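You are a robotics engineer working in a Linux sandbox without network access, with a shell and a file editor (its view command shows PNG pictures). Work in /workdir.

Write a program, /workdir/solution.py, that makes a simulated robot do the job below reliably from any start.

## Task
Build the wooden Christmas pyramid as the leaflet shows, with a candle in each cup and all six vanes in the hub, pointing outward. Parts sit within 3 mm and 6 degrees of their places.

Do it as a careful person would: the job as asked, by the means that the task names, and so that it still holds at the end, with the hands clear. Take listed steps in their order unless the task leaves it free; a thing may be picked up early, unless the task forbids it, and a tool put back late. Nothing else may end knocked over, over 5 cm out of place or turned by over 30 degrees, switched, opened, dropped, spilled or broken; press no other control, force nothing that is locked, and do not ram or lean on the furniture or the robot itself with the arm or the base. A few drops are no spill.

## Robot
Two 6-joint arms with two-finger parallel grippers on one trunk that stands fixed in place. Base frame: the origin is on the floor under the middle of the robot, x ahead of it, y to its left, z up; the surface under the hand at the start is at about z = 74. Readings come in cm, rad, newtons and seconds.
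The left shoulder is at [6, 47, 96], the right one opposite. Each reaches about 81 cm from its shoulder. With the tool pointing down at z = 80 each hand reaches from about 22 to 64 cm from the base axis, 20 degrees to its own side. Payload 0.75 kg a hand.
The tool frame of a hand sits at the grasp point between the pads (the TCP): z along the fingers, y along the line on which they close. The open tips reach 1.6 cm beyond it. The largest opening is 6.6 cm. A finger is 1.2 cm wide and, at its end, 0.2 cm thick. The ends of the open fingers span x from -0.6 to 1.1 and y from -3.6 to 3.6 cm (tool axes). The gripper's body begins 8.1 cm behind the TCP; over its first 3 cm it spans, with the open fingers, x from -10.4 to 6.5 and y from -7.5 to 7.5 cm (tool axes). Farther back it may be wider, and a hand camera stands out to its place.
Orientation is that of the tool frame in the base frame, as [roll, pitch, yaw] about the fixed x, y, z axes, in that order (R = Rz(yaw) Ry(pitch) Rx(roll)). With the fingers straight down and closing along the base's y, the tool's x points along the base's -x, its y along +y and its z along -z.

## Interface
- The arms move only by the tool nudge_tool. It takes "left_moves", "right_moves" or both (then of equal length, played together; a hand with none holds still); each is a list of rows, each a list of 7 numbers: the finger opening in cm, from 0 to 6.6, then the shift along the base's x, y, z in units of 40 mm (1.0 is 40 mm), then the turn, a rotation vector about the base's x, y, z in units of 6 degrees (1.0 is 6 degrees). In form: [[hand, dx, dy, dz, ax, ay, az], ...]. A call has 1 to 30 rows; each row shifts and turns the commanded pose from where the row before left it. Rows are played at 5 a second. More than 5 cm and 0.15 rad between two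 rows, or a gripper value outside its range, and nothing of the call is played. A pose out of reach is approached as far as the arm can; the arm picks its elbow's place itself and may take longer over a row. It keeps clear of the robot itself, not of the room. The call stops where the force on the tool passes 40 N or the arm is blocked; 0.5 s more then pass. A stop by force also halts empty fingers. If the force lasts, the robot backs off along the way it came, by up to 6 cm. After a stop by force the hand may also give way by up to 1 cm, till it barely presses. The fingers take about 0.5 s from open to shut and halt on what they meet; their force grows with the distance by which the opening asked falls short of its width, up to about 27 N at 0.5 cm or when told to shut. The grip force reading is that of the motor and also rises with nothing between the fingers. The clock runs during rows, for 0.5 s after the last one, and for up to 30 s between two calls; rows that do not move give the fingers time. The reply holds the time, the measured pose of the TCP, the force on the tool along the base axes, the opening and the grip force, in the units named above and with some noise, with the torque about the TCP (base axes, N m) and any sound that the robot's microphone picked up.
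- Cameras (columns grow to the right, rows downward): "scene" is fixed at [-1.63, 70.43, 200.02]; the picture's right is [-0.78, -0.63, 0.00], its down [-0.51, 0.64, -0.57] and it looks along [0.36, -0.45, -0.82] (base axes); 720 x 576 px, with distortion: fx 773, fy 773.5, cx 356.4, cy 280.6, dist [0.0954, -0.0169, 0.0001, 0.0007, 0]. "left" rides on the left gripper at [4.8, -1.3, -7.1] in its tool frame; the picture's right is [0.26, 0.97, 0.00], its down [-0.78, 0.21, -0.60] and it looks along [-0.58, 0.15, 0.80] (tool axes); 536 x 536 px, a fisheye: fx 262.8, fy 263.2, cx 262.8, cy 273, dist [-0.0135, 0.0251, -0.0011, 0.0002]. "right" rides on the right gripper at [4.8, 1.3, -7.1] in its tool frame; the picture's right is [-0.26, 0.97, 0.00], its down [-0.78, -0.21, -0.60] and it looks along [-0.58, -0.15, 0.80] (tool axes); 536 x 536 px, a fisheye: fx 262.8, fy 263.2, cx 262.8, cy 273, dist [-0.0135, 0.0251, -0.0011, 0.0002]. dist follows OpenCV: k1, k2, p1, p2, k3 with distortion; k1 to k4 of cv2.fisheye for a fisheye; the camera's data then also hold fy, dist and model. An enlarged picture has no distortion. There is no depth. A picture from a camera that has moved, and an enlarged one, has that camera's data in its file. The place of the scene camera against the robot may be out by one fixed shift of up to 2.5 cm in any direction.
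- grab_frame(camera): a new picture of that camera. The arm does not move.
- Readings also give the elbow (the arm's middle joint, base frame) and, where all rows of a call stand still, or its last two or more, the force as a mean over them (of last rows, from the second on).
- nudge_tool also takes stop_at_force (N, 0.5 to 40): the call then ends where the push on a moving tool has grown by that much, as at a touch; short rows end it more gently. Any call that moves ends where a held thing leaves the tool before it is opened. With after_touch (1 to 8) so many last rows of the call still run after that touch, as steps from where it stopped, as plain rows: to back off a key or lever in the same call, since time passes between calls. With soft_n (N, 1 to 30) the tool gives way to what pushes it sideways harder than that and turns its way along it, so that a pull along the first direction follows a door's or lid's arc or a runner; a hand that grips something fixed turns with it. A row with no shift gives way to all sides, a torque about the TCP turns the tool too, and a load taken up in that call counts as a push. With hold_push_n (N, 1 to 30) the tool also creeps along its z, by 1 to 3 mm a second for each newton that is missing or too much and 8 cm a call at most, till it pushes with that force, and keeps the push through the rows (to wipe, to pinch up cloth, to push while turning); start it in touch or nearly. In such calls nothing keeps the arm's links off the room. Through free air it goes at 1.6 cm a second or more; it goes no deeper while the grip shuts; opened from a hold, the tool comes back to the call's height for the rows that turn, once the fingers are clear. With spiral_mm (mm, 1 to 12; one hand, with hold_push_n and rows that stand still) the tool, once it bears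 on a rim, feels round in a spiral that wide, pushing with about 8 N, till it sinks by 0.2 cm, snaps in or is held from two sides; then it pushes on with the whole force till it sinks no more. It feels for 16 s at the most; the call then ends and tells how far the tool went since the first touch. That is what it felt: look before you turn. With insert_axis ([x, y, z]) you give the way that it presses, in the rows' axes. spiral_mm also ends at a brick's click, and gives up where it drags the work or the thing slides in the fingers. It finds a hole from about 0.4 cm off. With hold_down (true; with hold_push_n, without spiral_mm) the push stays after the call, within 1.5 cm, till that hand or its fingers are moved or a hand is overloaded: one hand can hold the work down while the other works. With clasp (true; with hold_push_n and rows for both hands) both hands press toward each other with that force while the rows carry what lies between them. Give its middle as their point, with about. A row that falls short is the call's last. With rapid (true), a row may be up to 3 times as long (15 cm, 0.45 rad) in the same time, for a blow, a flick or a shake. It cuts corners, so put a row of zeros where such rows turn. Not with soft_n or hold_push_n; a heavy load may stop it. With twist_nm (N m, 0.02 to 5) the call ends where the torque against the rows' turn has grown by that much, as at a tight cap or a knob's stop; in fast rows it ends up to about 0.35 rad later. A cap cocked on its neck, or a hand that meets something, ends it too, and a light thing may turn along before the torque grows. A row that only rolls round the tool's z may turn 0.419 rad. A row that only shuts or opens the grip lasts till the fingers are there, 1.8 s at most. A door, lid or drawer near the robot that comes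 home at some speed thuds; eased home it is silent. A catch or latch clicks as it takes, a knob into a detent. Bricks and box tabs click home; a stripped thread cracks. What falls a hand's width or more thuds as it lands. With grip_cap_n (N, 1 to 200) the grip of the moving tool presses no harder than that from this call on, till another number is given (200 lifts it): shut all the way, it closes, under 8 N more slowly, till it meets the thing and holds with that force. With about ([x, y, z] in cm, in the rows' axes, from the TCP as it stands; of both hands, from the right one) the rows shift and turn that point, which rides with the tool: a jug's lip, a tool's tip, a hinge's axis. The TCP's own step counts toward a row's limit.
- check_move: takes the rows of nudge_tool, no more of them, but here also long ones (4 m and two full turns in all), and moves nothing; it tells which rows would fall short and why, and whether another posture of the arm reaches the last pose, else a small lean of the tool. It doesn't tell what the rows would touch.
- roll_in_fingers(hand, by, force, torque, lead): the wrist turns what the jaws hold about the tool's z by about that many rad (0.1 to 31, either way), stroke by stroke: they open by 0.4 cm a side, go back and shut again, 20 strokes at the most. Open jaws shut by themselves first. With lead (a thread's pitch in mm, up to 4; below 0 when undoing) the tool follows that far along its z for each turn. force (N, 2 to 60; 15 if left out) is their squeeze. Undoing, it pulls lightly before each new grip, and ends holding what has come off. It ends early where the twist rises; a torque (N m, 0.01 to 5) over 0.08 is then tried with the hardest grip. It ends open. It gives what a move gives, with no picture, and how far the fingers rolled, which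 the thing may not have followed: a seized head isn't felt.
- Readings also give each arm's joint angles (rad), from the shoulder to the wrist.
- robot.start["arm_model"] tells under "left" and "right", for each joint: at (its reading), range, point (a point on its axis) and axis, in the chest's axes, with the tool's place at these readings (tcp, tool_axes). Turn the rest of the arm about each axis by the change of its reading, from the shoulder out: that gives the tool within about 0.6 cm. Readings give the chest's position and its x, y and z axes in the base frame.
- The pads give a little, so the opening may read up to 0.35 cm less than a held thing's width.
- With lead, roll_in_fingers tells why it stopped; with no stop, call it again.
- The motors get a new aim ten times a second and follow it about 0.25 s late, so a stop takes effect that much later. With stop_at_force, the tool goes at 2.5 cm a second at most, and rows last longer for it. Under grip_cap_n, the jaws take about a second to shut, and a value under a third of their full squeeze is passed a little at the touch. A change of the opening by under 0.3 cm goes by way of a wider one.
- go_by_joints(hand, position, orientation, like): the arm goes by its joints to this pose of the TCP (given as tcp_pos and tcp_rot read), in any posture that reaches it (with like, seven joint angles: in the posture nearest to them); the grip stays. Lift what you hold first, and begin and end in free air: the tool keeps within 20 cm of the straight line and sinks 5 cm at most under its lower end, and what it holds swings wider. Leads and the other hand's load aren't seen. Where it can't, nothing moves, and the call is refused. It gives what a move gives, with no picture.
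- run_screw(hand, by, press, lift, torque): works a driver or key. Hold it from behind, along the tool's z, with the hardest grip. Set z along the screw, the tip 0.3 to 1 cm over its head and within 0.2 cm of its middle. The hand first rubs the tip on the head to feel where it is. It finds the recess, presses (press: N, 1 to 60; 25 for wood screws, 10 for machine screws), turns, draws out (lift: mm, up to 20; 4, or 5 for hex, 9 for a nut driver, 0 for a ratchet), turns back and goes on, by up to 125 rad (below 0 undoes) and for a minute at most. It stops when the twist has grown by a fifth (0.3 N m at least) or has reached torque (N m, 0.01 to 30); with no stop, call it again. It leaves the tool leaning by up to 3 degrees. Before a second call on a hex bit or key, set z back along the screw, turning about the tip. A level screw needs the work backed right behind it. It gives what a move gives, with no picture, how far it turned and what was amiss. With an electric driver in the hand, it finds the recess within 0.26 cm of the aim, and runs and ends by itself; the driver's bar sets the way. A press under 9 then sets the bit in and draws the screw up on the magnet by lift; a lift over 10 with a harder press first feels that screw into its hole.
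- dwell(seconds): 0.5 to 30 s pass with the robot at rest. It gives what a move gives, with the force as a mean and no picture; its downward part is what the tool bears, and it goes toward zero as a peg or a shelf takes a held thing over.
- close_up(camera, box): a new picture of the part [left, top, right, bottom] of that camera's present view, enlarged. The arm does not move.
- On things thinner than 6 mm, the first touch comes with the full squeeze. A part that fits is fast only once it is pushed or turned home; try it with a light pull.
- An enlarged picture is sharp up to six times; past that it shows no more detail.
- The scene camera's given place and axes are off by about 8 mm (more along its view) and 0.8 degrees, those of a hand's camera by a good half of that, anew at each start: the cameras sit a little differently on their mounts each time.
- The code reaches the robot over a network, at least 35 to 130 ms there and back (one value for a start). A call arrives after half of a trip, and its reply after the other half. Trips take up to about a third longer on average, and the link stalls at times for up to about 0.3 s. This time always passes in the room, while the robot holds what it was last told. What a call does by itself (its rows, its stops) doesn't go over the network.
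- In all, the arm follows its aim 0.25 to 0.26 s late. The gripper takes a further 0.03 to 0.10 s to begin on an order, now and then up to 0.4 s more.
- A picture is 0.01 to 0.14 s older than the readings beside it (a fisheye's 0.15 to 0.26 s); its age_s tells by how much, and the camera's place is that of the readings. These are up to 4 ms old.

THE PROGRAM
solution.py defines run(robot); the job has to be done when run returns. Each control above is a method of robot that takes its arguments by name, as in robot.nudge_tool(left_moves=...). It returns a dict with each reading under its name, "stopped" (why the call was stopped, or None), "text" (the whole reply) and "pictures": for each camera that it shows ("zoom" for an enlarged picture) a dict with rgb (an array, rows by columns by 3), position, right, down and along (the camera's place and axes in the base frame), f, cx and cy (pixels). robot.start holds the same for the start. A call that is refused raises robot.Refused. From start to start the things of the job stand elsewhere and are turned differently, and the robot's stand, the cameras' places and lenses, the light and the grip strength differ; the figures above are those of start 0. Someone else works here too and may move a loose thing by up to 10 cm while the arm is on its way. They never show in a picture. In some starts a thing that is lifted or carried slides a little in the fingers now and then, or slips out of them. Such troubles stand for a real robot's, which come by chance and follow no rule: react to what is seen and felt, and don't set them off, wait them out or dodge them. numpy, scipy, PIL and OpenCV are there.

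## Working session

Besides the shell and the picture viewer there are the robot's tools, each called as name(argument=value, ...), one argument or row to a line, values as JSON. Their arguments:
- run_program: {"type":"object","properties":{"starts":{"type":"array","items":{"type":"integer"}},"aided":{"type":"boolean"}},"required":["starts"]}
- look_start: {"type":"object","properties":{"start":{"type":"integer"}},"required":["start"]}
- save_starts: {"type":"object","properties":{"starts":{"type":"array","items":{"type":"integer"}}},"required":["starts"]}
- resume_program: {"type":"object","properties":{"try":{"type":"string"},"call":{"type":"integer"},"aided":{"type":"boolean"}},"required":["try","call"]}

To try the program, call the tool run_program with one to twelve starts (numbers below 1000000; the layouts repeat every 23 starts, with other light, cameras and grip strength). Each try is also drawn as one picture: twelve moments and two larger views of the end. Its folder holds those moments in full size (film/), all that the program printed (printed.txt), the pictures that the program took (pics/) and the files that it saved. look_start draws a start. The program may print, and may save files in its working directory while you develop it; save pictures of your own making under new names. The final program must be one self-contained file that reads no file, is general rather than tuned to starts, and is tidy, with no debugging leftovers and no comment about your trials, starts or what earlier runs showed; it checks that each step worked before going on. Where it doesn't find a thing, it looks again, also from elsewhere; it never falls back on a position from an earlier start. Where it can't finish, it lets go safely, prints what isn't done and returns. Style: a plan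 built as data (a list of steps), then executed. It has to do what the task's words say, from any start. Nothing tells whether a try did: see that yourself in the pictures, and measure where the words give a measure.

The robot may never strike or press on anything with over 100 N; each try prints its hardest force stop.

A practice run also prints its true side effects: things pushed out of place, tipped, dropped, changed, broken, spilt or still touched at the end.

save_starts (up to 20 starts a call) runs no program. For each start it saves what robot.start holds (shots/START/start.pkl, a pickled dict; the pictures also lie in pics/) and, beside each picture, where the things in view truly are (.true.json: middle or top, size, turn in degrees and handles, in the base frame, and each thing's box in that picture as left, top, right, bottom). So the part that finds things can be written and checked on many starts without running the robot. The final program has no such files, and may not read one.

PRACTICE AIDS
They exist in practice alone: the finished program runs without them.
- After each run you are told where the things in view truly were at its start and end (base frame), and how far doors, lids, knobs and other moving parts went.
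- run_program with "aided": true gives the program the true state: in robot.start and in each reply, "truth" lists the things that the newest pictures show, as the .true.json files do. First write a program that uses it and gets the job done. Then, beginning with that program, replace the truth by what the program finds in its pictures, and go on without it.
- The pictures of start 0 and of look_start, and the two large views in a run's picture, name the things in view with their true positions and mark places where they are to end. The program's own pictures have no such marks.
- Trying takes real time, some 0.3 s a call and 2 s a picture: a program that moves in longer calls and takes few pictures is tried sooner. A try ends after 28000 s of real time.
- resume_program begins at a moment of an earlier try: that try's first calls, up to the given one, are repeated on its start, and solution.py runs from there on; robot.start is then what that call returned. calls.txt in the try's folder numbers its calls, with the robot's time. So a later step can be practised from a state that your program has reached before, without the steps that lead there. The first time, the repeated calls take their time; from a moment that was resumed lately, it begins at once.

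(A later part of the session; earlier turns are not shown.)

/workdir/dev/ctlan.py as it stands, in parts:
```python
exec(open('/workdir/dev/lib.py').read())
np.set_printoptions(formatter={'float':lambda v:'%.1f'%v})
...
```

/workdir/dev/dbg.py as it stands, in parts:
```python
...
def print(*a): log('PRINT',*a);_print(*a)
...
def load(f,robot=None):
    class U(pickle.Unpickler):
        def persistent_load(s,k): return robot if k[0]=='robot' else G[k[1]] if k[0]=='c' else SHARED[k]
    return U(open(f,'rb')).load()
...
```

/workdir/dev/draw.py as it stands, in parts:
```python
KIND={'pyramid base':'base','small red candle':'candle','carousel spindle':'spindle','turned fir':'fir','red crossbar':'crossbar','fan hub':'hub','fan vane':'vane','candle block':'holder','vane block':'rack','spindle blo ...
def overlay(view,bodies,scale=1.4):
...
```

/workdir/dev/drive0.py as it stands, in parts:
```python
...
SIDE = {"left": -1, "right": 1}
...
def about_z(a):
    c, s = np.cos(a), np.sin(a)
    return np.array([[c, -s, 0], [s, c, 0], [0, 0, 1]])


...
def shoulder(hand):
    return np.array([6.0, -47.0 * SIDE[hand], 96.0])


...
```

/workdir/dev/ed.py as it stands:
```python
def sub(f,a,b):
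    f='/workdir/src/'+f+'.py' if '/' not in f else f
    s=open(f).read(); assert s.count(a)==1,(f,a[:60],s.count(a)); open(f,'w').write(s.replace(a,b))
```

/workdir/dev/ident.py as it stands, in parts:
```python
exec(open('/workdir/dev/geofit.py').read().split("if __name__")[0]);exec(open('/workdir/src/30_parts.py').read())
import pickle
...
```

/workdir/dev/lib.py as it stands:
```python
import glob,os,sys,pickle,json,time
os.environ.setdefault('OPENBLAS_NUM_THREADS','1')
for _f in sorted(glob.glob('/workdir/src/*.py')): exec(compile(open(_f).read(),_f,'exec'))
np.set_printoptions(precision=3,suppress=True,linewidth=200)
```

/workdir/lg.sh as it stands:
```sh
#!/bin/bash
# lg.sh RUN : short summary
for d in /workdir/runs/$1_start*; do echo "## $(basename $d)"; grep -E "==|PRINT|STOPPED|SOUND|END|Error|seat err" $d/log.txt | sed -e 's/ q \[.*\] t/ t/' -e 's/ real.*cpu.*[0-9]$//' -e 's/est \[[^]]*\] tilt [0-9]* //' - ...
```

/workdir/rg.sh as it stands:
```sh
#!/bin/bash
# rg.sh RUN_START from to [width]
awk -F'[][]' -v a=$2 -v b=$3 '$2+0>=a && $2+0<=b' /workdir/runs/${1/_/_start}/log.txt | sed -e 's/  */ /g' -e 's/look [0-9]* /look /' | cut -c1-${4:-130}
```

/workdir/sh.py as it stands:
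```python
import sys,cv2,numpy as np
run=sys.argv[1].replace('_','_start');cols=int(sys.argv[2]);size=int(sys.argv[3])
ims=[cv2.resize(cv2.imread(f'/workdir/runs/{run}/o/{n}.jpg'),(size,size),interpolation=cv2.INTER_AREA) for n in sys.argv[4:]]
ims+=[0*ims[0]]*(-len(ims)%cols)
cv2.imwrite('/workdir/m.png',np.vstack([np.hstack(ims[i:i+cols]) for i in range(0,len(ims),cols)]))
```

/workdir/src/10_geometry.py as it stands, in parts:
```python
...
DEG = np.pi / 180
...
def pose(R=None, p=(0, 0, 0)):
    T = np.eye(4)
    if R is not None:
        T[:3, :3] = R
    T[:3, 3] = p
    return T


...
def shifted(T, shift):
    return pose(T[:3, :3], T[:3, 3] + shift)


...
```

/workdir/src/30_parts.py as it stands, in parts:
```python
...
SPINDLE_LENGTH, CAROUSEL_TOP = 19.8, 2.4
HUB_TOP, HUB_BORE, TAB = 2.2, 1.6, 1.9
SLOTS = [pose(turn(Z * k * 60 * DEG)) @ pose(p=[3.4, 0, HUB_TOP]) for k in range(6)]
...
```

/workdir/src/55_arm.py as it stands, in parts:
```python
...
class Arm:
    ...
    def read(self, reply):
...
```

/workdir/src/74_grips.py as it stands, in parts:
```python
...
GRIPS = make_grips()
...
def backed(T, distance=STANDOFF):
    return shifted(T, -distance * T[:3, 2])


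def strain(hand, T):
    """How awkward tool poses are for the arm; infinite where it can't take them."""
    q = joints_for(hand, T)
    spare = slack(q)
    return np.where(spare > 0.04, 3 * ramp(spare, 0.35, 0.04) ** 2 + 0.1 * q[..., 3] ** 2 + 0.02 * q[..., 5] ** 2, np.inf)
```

View /workdir/start0/pics/000_scene.png

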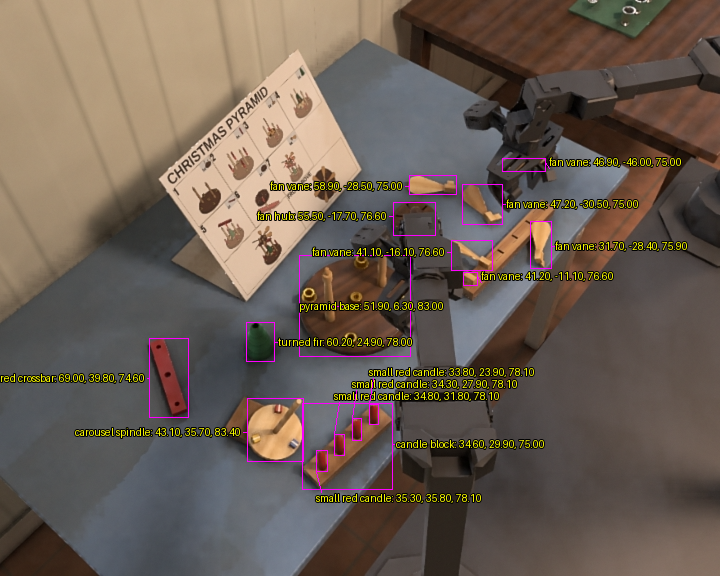

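```bash
cd /workdir; ls runs | tail -20; ls runs/020_start14; ./lg.sh 020 | head -120
```

```text
014_start22
014_start5
015_start22
016_start22
017_start0
017_start1
017_start13
017_start14
017_start19
017_start2
017_start3
017_start4
017_start6
017_start8
018_start3
019_start14
020_start0
020_start14
020_start22
021_start22
calls.txt
film
film.png
log.txt
moves.pkl
o
pics
printed.txt
s
solution.py
## 020_start0
[40] == pick candle left w 1.4 tilt 60 camup t 65.2
[56] == seat candle left w 1.4 tilt 59 camup t 105.8
[94] -> candle TRUE [59.7, 11.3, 79.8] yaw -57.0 tilt 0 seat err [ 0.09 -0.14 0.26] tilt 0.1
[94] == pick candle left w 1.4 tilt 1 t 153.5
[112] == lay candle left w 1.4 tilt 0 t 185.2
[125] == pick candle right w 1.4 tilt 45 camup t 202.3
[143] == seat candle right w 1.4 tilt 45 camup t 231.3
[177] -> candle TRUE [56.9, -1.4, 79.8] yaw -148.0 tilt 0 seat err [ 0.27 -0.07 0.18] tilt 0.2
[177] == pick candle left w 1.4 tilt 15 camup t 275.1
[195] == seat candle left w 1.4 tilt 15 camup t 302.9
[235] -> candle TRUE [46.9, 14.0, 79.8] yaw -179.0 tilt 0 seat err [-0.14 0.28 -0.2 ] tilt 0.2
[235] == pick candle left w 1.4 tilt 16 t 351.1
[251] == seat candle left w 1.4 tilt 15 t 380.3
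[311] -> candle TRUE [44.2, 1.3, 79.8] yaw 122.0 tilt 0 seat err [ 0.03 -0.02 -0.02] tilt 0.2
[311] == pick spindle left w 1.0 tilt 26 camup t 448.7
[328] == seat spindle left w 1.0 tilt 44 camup t 474.9
[450] -> spindle TRUE [51.9, 6.3, 86.1] yaw 110.0 tilt 0 seat err [-0.24 0.05 0.06] tilt 0.1
[450] == pick fir left w 2.6 tilt 40 t 605.8
[468] == seat fir left w 2.6 tilt 40 t 635.3
[511] -> fir TRUE [52.0, 6.3, 82.6] yaw -5.0 tilt 0 seat err [-0.35 -0.82 0.06] tilt 0.1
[511] == pick crossbar left w 2.6 tilt 36 camup t 694.6
[533] == seat crossbar left w 2.6 tilt 36 camup t 729.2
[600] -> crossbar TRUE [51.9, 6.3, 91.1] yaw 78.0 tilt 0 seat err [-0.27 -0.2 0. ] tilt 0.0
[600] == pick hub right w 2.2 tilt 56 t 805.0
[618] == seat hub right w 2.2 tilt 56 t 834.0
[659] -> hub TRUE [51.9, 6.3, 95.8] yaw -132.0 tilt 0 seat err [ -0.02 -0.13 -11.06] tilt 0.0
[659] == pick vane right w 1.2 tilt 42 t 886.7
[677] == seat vane right w 1.2 tilt 40 t 917.2
[716] -> vane TRUE [46.7, 0.6, 95.2] yaw -132.0 tilt 5 seat err [0.46 0.15 0.52] tilt 2.4
[716] == pick vane right w 0.26 tilt 27 camup skew 22 t 966.3
[737] == pass vane right w 0.26 tilt 74 skew 22 t 999.1
[761] == seat vane left w 1.2 tilt 19 camup t 1032.9
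[795] -> vane TRUE [49.4, 13.6, 95.3] yaw 108.0 tilt 4 seat err [0.45 0.32 0.55] tilt 3.0
[795] END undone 4
## 020_start14
[40] == pick candle left w 1.4 tilt 15 camup t 66.9
[55] == seat candle left w 1.4 tilt 15 camup t 101.3
[116] -> candle TRUE [48.2, 7.3, 79.8] yaw 29.0 tilt 0 seat err [ 0.5 -0.12 0.11] tilt 0.3
[116] == pick candle left w 1.4 tilt 16 camup t 171.3
[132] == seat candle left w 1.4 tilt 16 camup t 197.7
[168] -> candle TRUE [44.6, 19.8, 79.8] yaw -120.0 tilt 0 seat err [0.37 0.09 0.33] tilt 0.2
[168] == pick candle left w 1.4 tilt 15 camup t 241.1
[185] == seat candle left w 1.4 tilt 15 camup t 266.9
[224] -> candle TRUE [35.6, 3.8, 79.8] yaw 135.0 tilt 0 seat err [ 0.18 -0.08 0.69] tilt 0.1
[224] == pick candle left w 1.4 tilt 16 camup t 318.4
[239] == seat candle left w 1.4 tilt 15 camup t 344.9
[270] -> candle TRUE [32.1, 16.4, 79.8] yaw -165.0 tilt 0 seat err [-0.31 -0. 0.21] tilt 0.0
[270] == pick spindle left w 1.0 tilt 22 t 385.2
[288] == seat spindle left w 1.0 tilt 15 t 414.9
[368] -> spindle TRUE [40.2, 11.8, 86.1] yaw 89.0 tilt 0 seat err [ 0.17 0.01 -0.2 ] tilt 0.1
[368] == pick fir left w 2.6 tilt 30 t 501.7
[386] == seat fir left w 2.6 tilt 30 t 529.8
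[431] -> fir TRUE [40.2, 11.7, 82.6] yaw 60.0 tilt 0 seat err [ 0.83 -0.03 -1.01] tilt 0.7
[431] == pick crossbar left w 2.6 tilt 24 t 592.9
[447] == seat crossbar left w 2.6 tilt 24 t 621.7
[503] -> crossbar TRUE [40.2, 11.8, 91.1] yaw 106.0 tilt 0 seat err [0.43 0.3 0.13] tilt 0.1
[503] == pick hub right w 2.2 tilt 42 t 682.0
[518] == seat hub right w 2.2 tilt 41 t 705.7
[562] -> hub TRUE [40.1, 11.8, 95.8] yaw -29.0 tilt 0 seat err [ 0.11 -0.12 -10.64] tilt 0.1
[562] == pick vane right w 1.2 tilt 42 camup t 758.4
[580] == seat vane right w 1.2 tilt 40 camup t 784.9
[620] -> vane TRUE [40.2, 4.0, 95.1] yaw -89.0 tilt 5 seat err [ 0.48 -0.29 0.64] tilt 2.7
[620] == pick vane right w 0.26 tilt 34 skew 22 t 833.3
[640] == pass vane right w 0.26 tilt 66 camup skew 22 t 863.2
[665] == seat vane left w 1.2 tilt 2 t 898.3
[720] -> vane TRUE [33.4, 15.5, 95.3] yaw 151.0 tilt 4 seat err [ 0.56 -0.04 0.5 ] tilt 2.5
[720] END undone 4
## 020_start22
[40] == pick candle left w 1.4 tilt 45 camup t 67.7
[55] == seat candle left w 1.4 tilt 45 camup t 103.0
[96] -> candle TRUE [58.3, 6.8, 79.8] yaw -2.0 tilt 0 seat err [-0.09 -0.21 0.18] tilt 0.4
[96] == pick candle right w 1.4 tilt 45 t 161.8
[113] == seat candle right w 1.4 tilt 44 t 193.2
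[190] -> candle TRUE [57.5, -6.1, 79.8] yaw -107.0 tilt 0 seat err [0.08 0.16 0.03] tilt 0.1
[190] == pick candle left w 1.4 tilt 16 t 282.4
[194] PRINT setback: the candle has moved
[194] == pick candle left w 1.4 tilt 10 t 294.1
[205] == seat candle left w 1.4 tilt 14 t 308.3
[240] -> candle TRUE [45.3, 7.6, 79.8] yaw -78.0 tilt 0 seat err [ 0.04 0.07 -0.01] tilt 0.1
[240] == pick candle left w 1.4 tilt 30 t 350.9
[256] == seat candle left w 1.4 tilt 29 t 376.6
[346] -> candle TRUE [44.5, -5.4, 79.8] yaw 162.0 tilt 0 seat err [0.03 0.38 0.06] tilt 0.2
[346] == pick spindle left w 1.0 tilt 45 camup t 475.2
[364] == seat spindle left w 1.0 tilt 45 camup t 505.3
[435] -> spindle TRUE [51.4, 0.7, 86.1] yaw 34.0 tilt 0 seat err [ 0.18 -0.34 -0.3 ] tilt 0.1
[435] == pick fir left w 2.6 tilt 50 camup t 602.0
[450] == seat fir left w 2.6 tilt 50 camup t 629.6
[612] PRINT setback: the fir does not go in
[612] == seat fir left w 2.6 tilt 50 camup t 796.6
[661] -> fir TRUE [51.5, 0.7, 82.6] yaw -87.0 tilt 0 seat err [ 0.07 -0.77 0.11] tilt 0.3
[661] == pick crossbar left w 2.6 tilt 50 skew 46 t 864.7
[682] == pass crossbar left w 2.6 tilt 73 skew 46 t 903.7
[705] == seat crossbar right w 2.6 tilt 48 t 937.9
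[845] PRINT setback: the crossbar does not go in
[845] == seat crossbar right w 2.6 tilt 48 t 1085.9
[967] PRINT setback: the crossbar does not go in
[967] END undone 8
```

```bash
cd /workdir; ./rg.sh 020_22 113 190 110 | head -90; for s in 0 14 22; do grep -c "False" runs/020_start$s/log.txt; done
```

```text
[113] look r can:98/0.7mm/1.1d
[113] -> candle est [32.47 15.91 81.17] tilt 1 TRUE [32.3, 15.9, 81.2] yaw -95.0 tilt 0
[113] == seat candle right w 1.4 tilt 44 skew 0 q [ 0.52 0.92 1.09 0.81 0.69 -1.26] t 193.2 real 154 cpu 16
[116] look r bas:87/1.2mm/0.3d
[121] settle 2 [0.72 0.49 1.17]
[123] look r bas:87/0.4mm/0.1d can:97/0.3mm/0.4d
[125] look l bas:93/1.0mm/0.3d can:94/0.6mm/0.9d
[129] settle 4 [-0.43 -0.73 -1.29]
[131] look r bas:85/0.3mm/0.1d can:99/0.2mm/0.2d
[133] look l bas:93/0.1mm/0.0d can:95/0.2mm/0.1d
[142] settle 9 [-0.22 0.08 -0.52]
[143] went [-0.4 1. -0.9] miss [ 0.3 -1. -2.6] F [1.5 1. 2. ]
[144] went [ 1.2 -0.4 -0.4] miss [-0.9 -0.6 -3.1] F [-4. -0.9 0.1]
[144] lower 1.80 -> 1.68 (0.90) False
[146] settle 2 [0.39 0.04 1.17]
[148] look r bas:87/0.3mm/0.0d can:97/0.1mm/0.2d
[150] look l bas:93/0.1mm/0.0d can:94/0.1mm/0.0d
[155] settle 5 [-0.09 0.37 -0.19]
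[156] went [ 0. 0.3 -1.4] miss [-0.2 0. -2.1] F [-5.3 -2.8 1.4]
[157] went [0.4 0.3 0.2] miss [-0.6 -0.3 -3.7] F [-4.1 -3.1 1.7]
[158] went [-0.8 0.5 -1.4] miss [ 0.2 -0.9 -2.1] F [2.9 0.8 1.6]
[159] went [ 0.2 0. -0.1] miss [ 0. -0.9 -3.4] F [-8.5 -4.4 2.3]
[160] went [-0.1 0.5 0. ] miss [ 0.1 -1.4 -3.5] F [ 0.3 -0.5 5. ]
[160] lower 1.77 -> 1.50 (0.90) False
[162] settle 2 [ 1.07 -0.23 0.54]
[164] look r bas:87/0.3mm/0.1d can:97/0.0mm/0.0d
[166] look l bas:94/0.1mm/0.0d can:94/0.1mm/0.1d
[172] settle 6 [ 0.18 -0.22 0.09]
[173] went [ 1.2 -0.8 -1.2] miss [-1.1 0.6 -2.3] F [1.3 1. 2.8]
[174] went [-0. 0.6 0.2] miss [-1. 0. -3.7] F [-6.2 -2.6 1.1]
[175] went [-0.6 0.2 -2. ] miss [-0.5 -0.2 -1.5] F [-7.2 -3.8 1.9]
[176] went [ 0.3 -0.7 -2.1] miss [-0.8 0.5 -1.4] F [-1.5 -0.1 2.7]
[177] went [ 0.2 0.5 -1.6] miss [-1. -0. -1.9] F [-6. -4.4 1.7]
[178] went [ 0.3 -0. -1.3] miss [-1.3 0. -2.2] F [-5.4 -3.5 2.4]
[179] went [-0.1 -0.3 -1. ] miss [-1.2 0.3 -1.9] F [-3.3 -2.2 2.5]
[179] lower 1.74 -> 0.84 (0.90) True
[180] went [-0.4 0.1 -3.6] miss [-0.7 0.3 -0.9] F [-3. -1.1 2.3]
[181] went [ 0.1 0.1 -2.5] miss [-0.9 0.2 -2. ] F [ 0. -1. 3.4]
[182] went [ 0.2 0. -0.1] miss [-1.1 0.2 -4.4] F [-6.6 -3.9 4.3]
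[183] went [ 0.3 -0. 0. ] miss [-1.3 0.2 -4.5] F [-4. -1.9 5.7]
[183] lower 0.84 -> 0.22 (-1.50) False
[185] jaws r 1.76 1.74 moved [0.55 0.19 0.13] [ 0.2 -0.1 -0.7]
[188] look r can:97/0.6mm/0.8d bas:85/0.1mm/0.0d
[190] look l can:97/0.7mm/0.7d bas:91/0.1mm/0.0d
[190] -> candle est [57.81 -5.97 79.83] tilt 0 TRUE [57.5, -6.1, 79.8] yaw -107.0 tilt 0 seat err [0.08 0.16 0
[190] == pick candle left w 1.4 tilt 16 skew 0 q [ 0.67 0.31 2.11 0.41 0.6 -1.31] t 282.4 real 230 cpu 17
15
13
32
```

```bash
cd /workdir; ./rg.sh 020_14 665 720 120; python3 dev/plan.py 0 1 2 3 4 6 8 13 14 19 2>&1 | cut -c1-420
```

```text
[665] look l van:94/0.2mm/0.1d
[665] -> vane est [ 38.21 -18.87 88.21] tilt 55 TRUE [38.5, -19.2, 88.2] yaw 21.0 tilt 55
[665] == seat vane left w 1.2 tilt 2 skew 0 q [ 0.84 0.36 1.35 -0.03 1.45 0.34] t 898.3 real 726 cpu 31
[669] look l hub:88/0.3mm/0.9d
[673] look l hub:80/0.3mm/0.3d van:93/0.2mm/0.3d
[675] look r hub:78/0.5mm/0.1d van:98/0.2mm/0.1d
[676] settle 1 [ 0.05 -0.56 -1.68]
[678] look l hub:74/0.4mm/0.1d van:94/0.1mm/0.1d
[680] look r hub:80/0.3mm/0.1d van:94/0.2mm/0.0d
[686] settle 6 [-0.29 -0.2 -0.15]
[687] went [ 0.6 -1.1 -0.6] miss [-0.8 1. -2.9] F [ 1.6 -3. 2.6]
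[688] went [ 0.4 0.4 -1.1] miss [-1.2 0.6 -2.3] F [1.7 0.2 2.3]
[689] went [ 0.2 -0.3 -0.1] miss [-1.4 1. -3.4] F [ 3.9 -3.4 1.1]
[690] went [-0.3 0.1 -0.7] miss [-1.1 0.9 -2.8] F [ 5.4 -4.4 1.4]
[690] lower 2.16 -> 1.91 (1.30) False
[691] settle 1 [-0.19 -0.33 -1.53]
[693] look l hub:78/0.4mm/0.4d van:95/0.0mm/0.1d
[695] look r hub:78/0.2mm/0.2d van:94/0.1mm/0.1d
[705] settle 10 [-1.27 1.6 -0.8 ]
[706] went [-2.3 2.8 -4.1] miss [ 1.3 -1.3 0.6] F [ 0.1 -1.4 2. ]
[707] went [ 0.2 0.3 -3.9] miss [ 1.1 -1.4 0.4] F [ 1. -1.4 2.4]
[708] went [ 0. 0.4 -3.5] miss [ 1.1 -1.6 -0. ] F [-0.9 0.5 2.2]
[708] lower 2.24 -> 1.07 (1.30) True
[709] went [ 0.2 -0.6 -5.1] miss [ 0.9 -0.9 0.5] F [ 3. -2.6 1.8]
[710] went [-0. 0.3 -3.8] miss [ 1. -1. -0.7] F [ 0.3 -2.1 2.3]
[711] went [ 0.2 -0.2 -2.5] miss [ 0.8 -0.6 -2. ] F [-1.2 0.6 2.8]
[712] went [ 1. -0.7 -0.4] miss [-0.1 0.2 -4.1] F [ 0.8 -1.7 8. ]
[713] went [ 0.4 -0.1 -0.3] miss [-0.5 0.3 -4.2] F [ 2.2 -2.6 10.8]
[713] lower 1.07 -> -0.13 (-1.50) False
[715] jaws l 1.59 1.59 moved [0.15 0.01 0. ] [ 1.6 -1.3 0.9]
[718] look l van:98/5.4mm/4.3d hub:84/0.8mm/1.2d
[720] look r van:93/0.5mm/0.8d hub:94/0.5mm/0.5d
[720] -> vane est [32.84 15.85 95.3 ] tilt 4 TRUE [33.4, 15.5, 95.3] yaw 151.0 tilt 4 seat err [ 0.56 -0.04 0.5 ] tilt 2
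[720] enough
[720] END undone 4 real 782 cpu 33
0 [51.  6.] 78 8s can 2.8 picL1.4/2 layL1.4/0 seaR1.4/45 | cro 2.5 picL2.6/36^ seaL2.6/36^
1 [53. 11.] 12 11s can 6.1 picL1.4/74 seaL1.4/75 | hub 4.0 picR2.2/70 seaR2.2/70
2 [57. 16.] 93 26s can 5.0 picL1.4/75 seaL1.4/75 | !![76. 37. 75.] pick inf seat 0.1 n 0 | cro inf  | hub 12.2 picR2.2/56 pasR2.2/54 seaL2.2/90 | van 7.5 picL0.26/24~22 layL0.26/23 pasR0.26/88 seaL1.2/20
3 [59. 12.] 77 5s can 3.6 picL1.4/60^ seaL1.4/60^ | can 6.5 picL1.4/75 seaL1.4/75 | cro 7.0 picL2.6/0 pasL2.6/49 seaR2.6/72^ | hub 3.0 picR2.2/28 layR2.2/28 seaL2.2/42
4 [49.  3.] 91 10s can 2.6 picL1.4/1 layL1.4/0 seaR1.4/45^ | van 7.9 picR4.1/8 layR4.1/21 pasR0.26/63 seaL1.2/20
6 [51. 13.] 101 16s hub 3.7 picR2.2/14 layR2.2/14 seaL2.2/42
8 [51. -3.] 90 12s cro 4.1 picL2.6/48 seaL2.6/48 | van 8.1 picR1.2/13 layR1.2/45 pasR0.26/62 seaL1.2/30
13 [56. -1.] 106 13s can 8.3 picL1.4/46^ layL1.4/45^ seaR1.4/75
14 [40. 12.] 106 4s 
19 [57.  2.] 66 7s can 6.1 picL1.4/76 seaL1.4/75 | cro 3.7 picL2.6/12^ pasL2.6/12 seaR2.6/48 | van 10.0 picR0.26/19~62 pasR0.26/107^ seaL1.2/40
```

```bash
cd /workdir; python3 - <<'E'
exec(open('dev/ed.py').read())
sub('30_parts',"2.2, 1.6, 1.9","2.2, 2.75, 1.9")
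exec(open('dev/lib.py').read())
import json
for n in range(23):
    tr=json.load(open(f'shots/{n}/pics/000_scene.true.json'))
    tr=tr if isinstance(tr,list) else tr.get('things',tr)
    b=[t for t in tr if t['name']=='pyramid base']
    if not b: print(n,'nobase');continue
    c=np.array(b[0].get('centre',b[0].get('middle')))
    out=[]
    for hand in SIDE:
        d=shoulder(hand)-c;a0=np.arctan2(d[1],d[0]);row=''
        for a in range(-180,180,15):
            T=pose(about_z(a0+a*DEG),[c[0],c[1],74+19.25])@SLOTS[0]
            best=min(g.cost+strain(hand,np.array([T@g.T,backed(T@g.T),shifted(T@g.T,2.9*Z)])).max() for g in GRIPS['vane'] if g.seating==0)
            row+='.' if best>9 else str(int(best))
        out.append(f'{hand[0]} {norm(d[:2]):.0f} {row}')
    v=[t for t in tr if t['name']=='fan vane']
    print(n,c[:2],*out,'vanes y',np.round(np.mean([t['centre'][1] for t in v])))
E
```

```text
0 [51.9  6.3] l 61 111.....000000000.....11 r 70 .........0000000........ vanes y -27.0
1 [52.9 11.3] l 59 00003..20000000002..3000 r 75 ..........00000......... vanes y -15.0
2 [57.2 16.5] l 60 0001....000000000....100 r 82 ........................ vanes y -12.0
3 [59.5 11.7] l 64 ........000000000....... r 79 ............2........... vanes y -22.0
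4 [48.3  2.4] l 61 112.....000000000.....21 r 65 ........100000001....... vanes y -23.0
5 [54.5  0.4] l 67 .........0000000........ r 68 .........0000000........ vanes y -30.0
6 [50.9 13.4] l 56 000001.00000000000.10000 r 75 ..........10001......... vanes y -14.0
7 [55.8  2.8] l 67 .........0000000........ r 70 .........1000001........ vanes y -31.0
8 [51.1 -3.3] l 68 .........0000000........ r 63 ........000000000....... vanes y -31.0
9 [54.2 -1.1] l 68 .........0000000........ r 67 .........0000000........ vanes y -29.0
10 [54.8  9. ] l 62 123.....000000000.....32 r 74 ..........00000......... vanes y -18.0
11 [52.4  0.5] l 66 ........200000002....... r 66 .........0000000........ vanes y -26.0
12 [50.2  2.2] l 63 ........000000000....... r 66 .........0000000........ vanes y -31.0
13 [55.5 -1.4] l 69 .........0000000........ r 67 .........0000000........ vanes y -38.0
14 [40.2 11.8] l 49 000000000000000000000000 r 68 .........1000000........ vanes y -26.0
15 [54.4  6.8] l 63 ........000000000....... r 72 ..........00000......... vanes y -19.0
16 [47.  5.] l 59 00002..20000000002..2000 r 66 .........0000000........ vanes y -23.0
17 [59.5  6.6] l 67 .........0000000........ r 76 ..........20002......... vanes y -21.0
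18 [52. -5.] l 69 .........0000000........ r 62 .3......000000000......3 vanes y -31.0
19 [56.5  1.6] l 68 .........0000000........ r 70 .........0000000........ vanes y -28.0
20 [54.  -0.8] l 68 .........0000000........ r 67 .........0000000........ vanes y -29.0
21 [49.8 -5.7] l 69 .........0000000........ r 60 0002....000000000....200 vanes y -33.0
22 [51.4  0.7] l 65 ........100000001....... r 66 ........300000003....... vanes y -25.0
```

```bash
cd /workdir; ./rg.sh 020_22 190 205 150; cat runs/020_start22/printed.txt | tail -20; sed -n 1,12p runs/020_start22/calls.txt | cut -c1-200; python3 sh.py 020_22 3 400 194 197 200
```

```text
[190] look l can:97/0.7mm/0.7d bas:91/0.1mm/0.0d
[190] -> candle est [57.81 -5.97 79.83] tilt 0 TRUE [57.5, -6.1, 79.8] yaw -107.0 tilt 0 seat err [0.08 0.16 0.03] tilt 0.1
[190] == pick candle left w 1.4 tilt 16 skew 0 q [ 0.67 0.31 2.11 0.41 0.6 -1.31] t 282.4 real 230 cpu 17
[194] look l can:81/7.1mm/11.3d
[194] -> candle est [32.8 20.13 77.36] tilt 10 TRUE [32.5, 19.7, 78.1] yaw -95.0 tilt 0
[194] PRINT setback: the candle has moved
[194] == pick candle left w 1.4 tilt 10 skew 0 q [ 0.84 0.33 2.09 -0.14 0.57 -0.19] t 294.1 real 237 cpu 17
[197] look l can:92/9.8mm/10.4d
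[200] look l can:91/0.2mm/0.1d
[201] went [ 2.4 -6.3 -20.8] miss [ 0.6 0.4 -0.2] F [-3. 2.6 1.5]
[202] jaws l 0 1.28 moved [ 0.43 -0.5 0.07] [-2.7 3.2 1.3]
[205] look l can:88/0.4mm/0.9d
[205] -> candle est [32.67 19.73 81.8 ] tilt 1 TRUE [32.5, 19.6, 81.6] yaw -95.0 tilt 1
[205] == seat candle left w 1.4 tilt 14 skew 0 q [ 0.78 0.7 1.33 0.03 0.87 -0.08] t 308.3 real 247 cpu 18
setback: the candle has moved
setback: the fir does not go in
setback: the crossbar does not go in
setback: the crossbar does not go in
1 1.0 s nudge_tool
2 2.4 s nudge_tool
3 7.1 s nudge_tool
4 9.5 s nudge_tool
5 10.6 s dwell
6 10.7 s grab_frame
7 14.0 s nudge_tool
8 15.1 s dwell
9 15.2 s grab_frame
10 18.7 s nudge_tool
11 19.8 s dwell
12 19.9 s grab_frame
```

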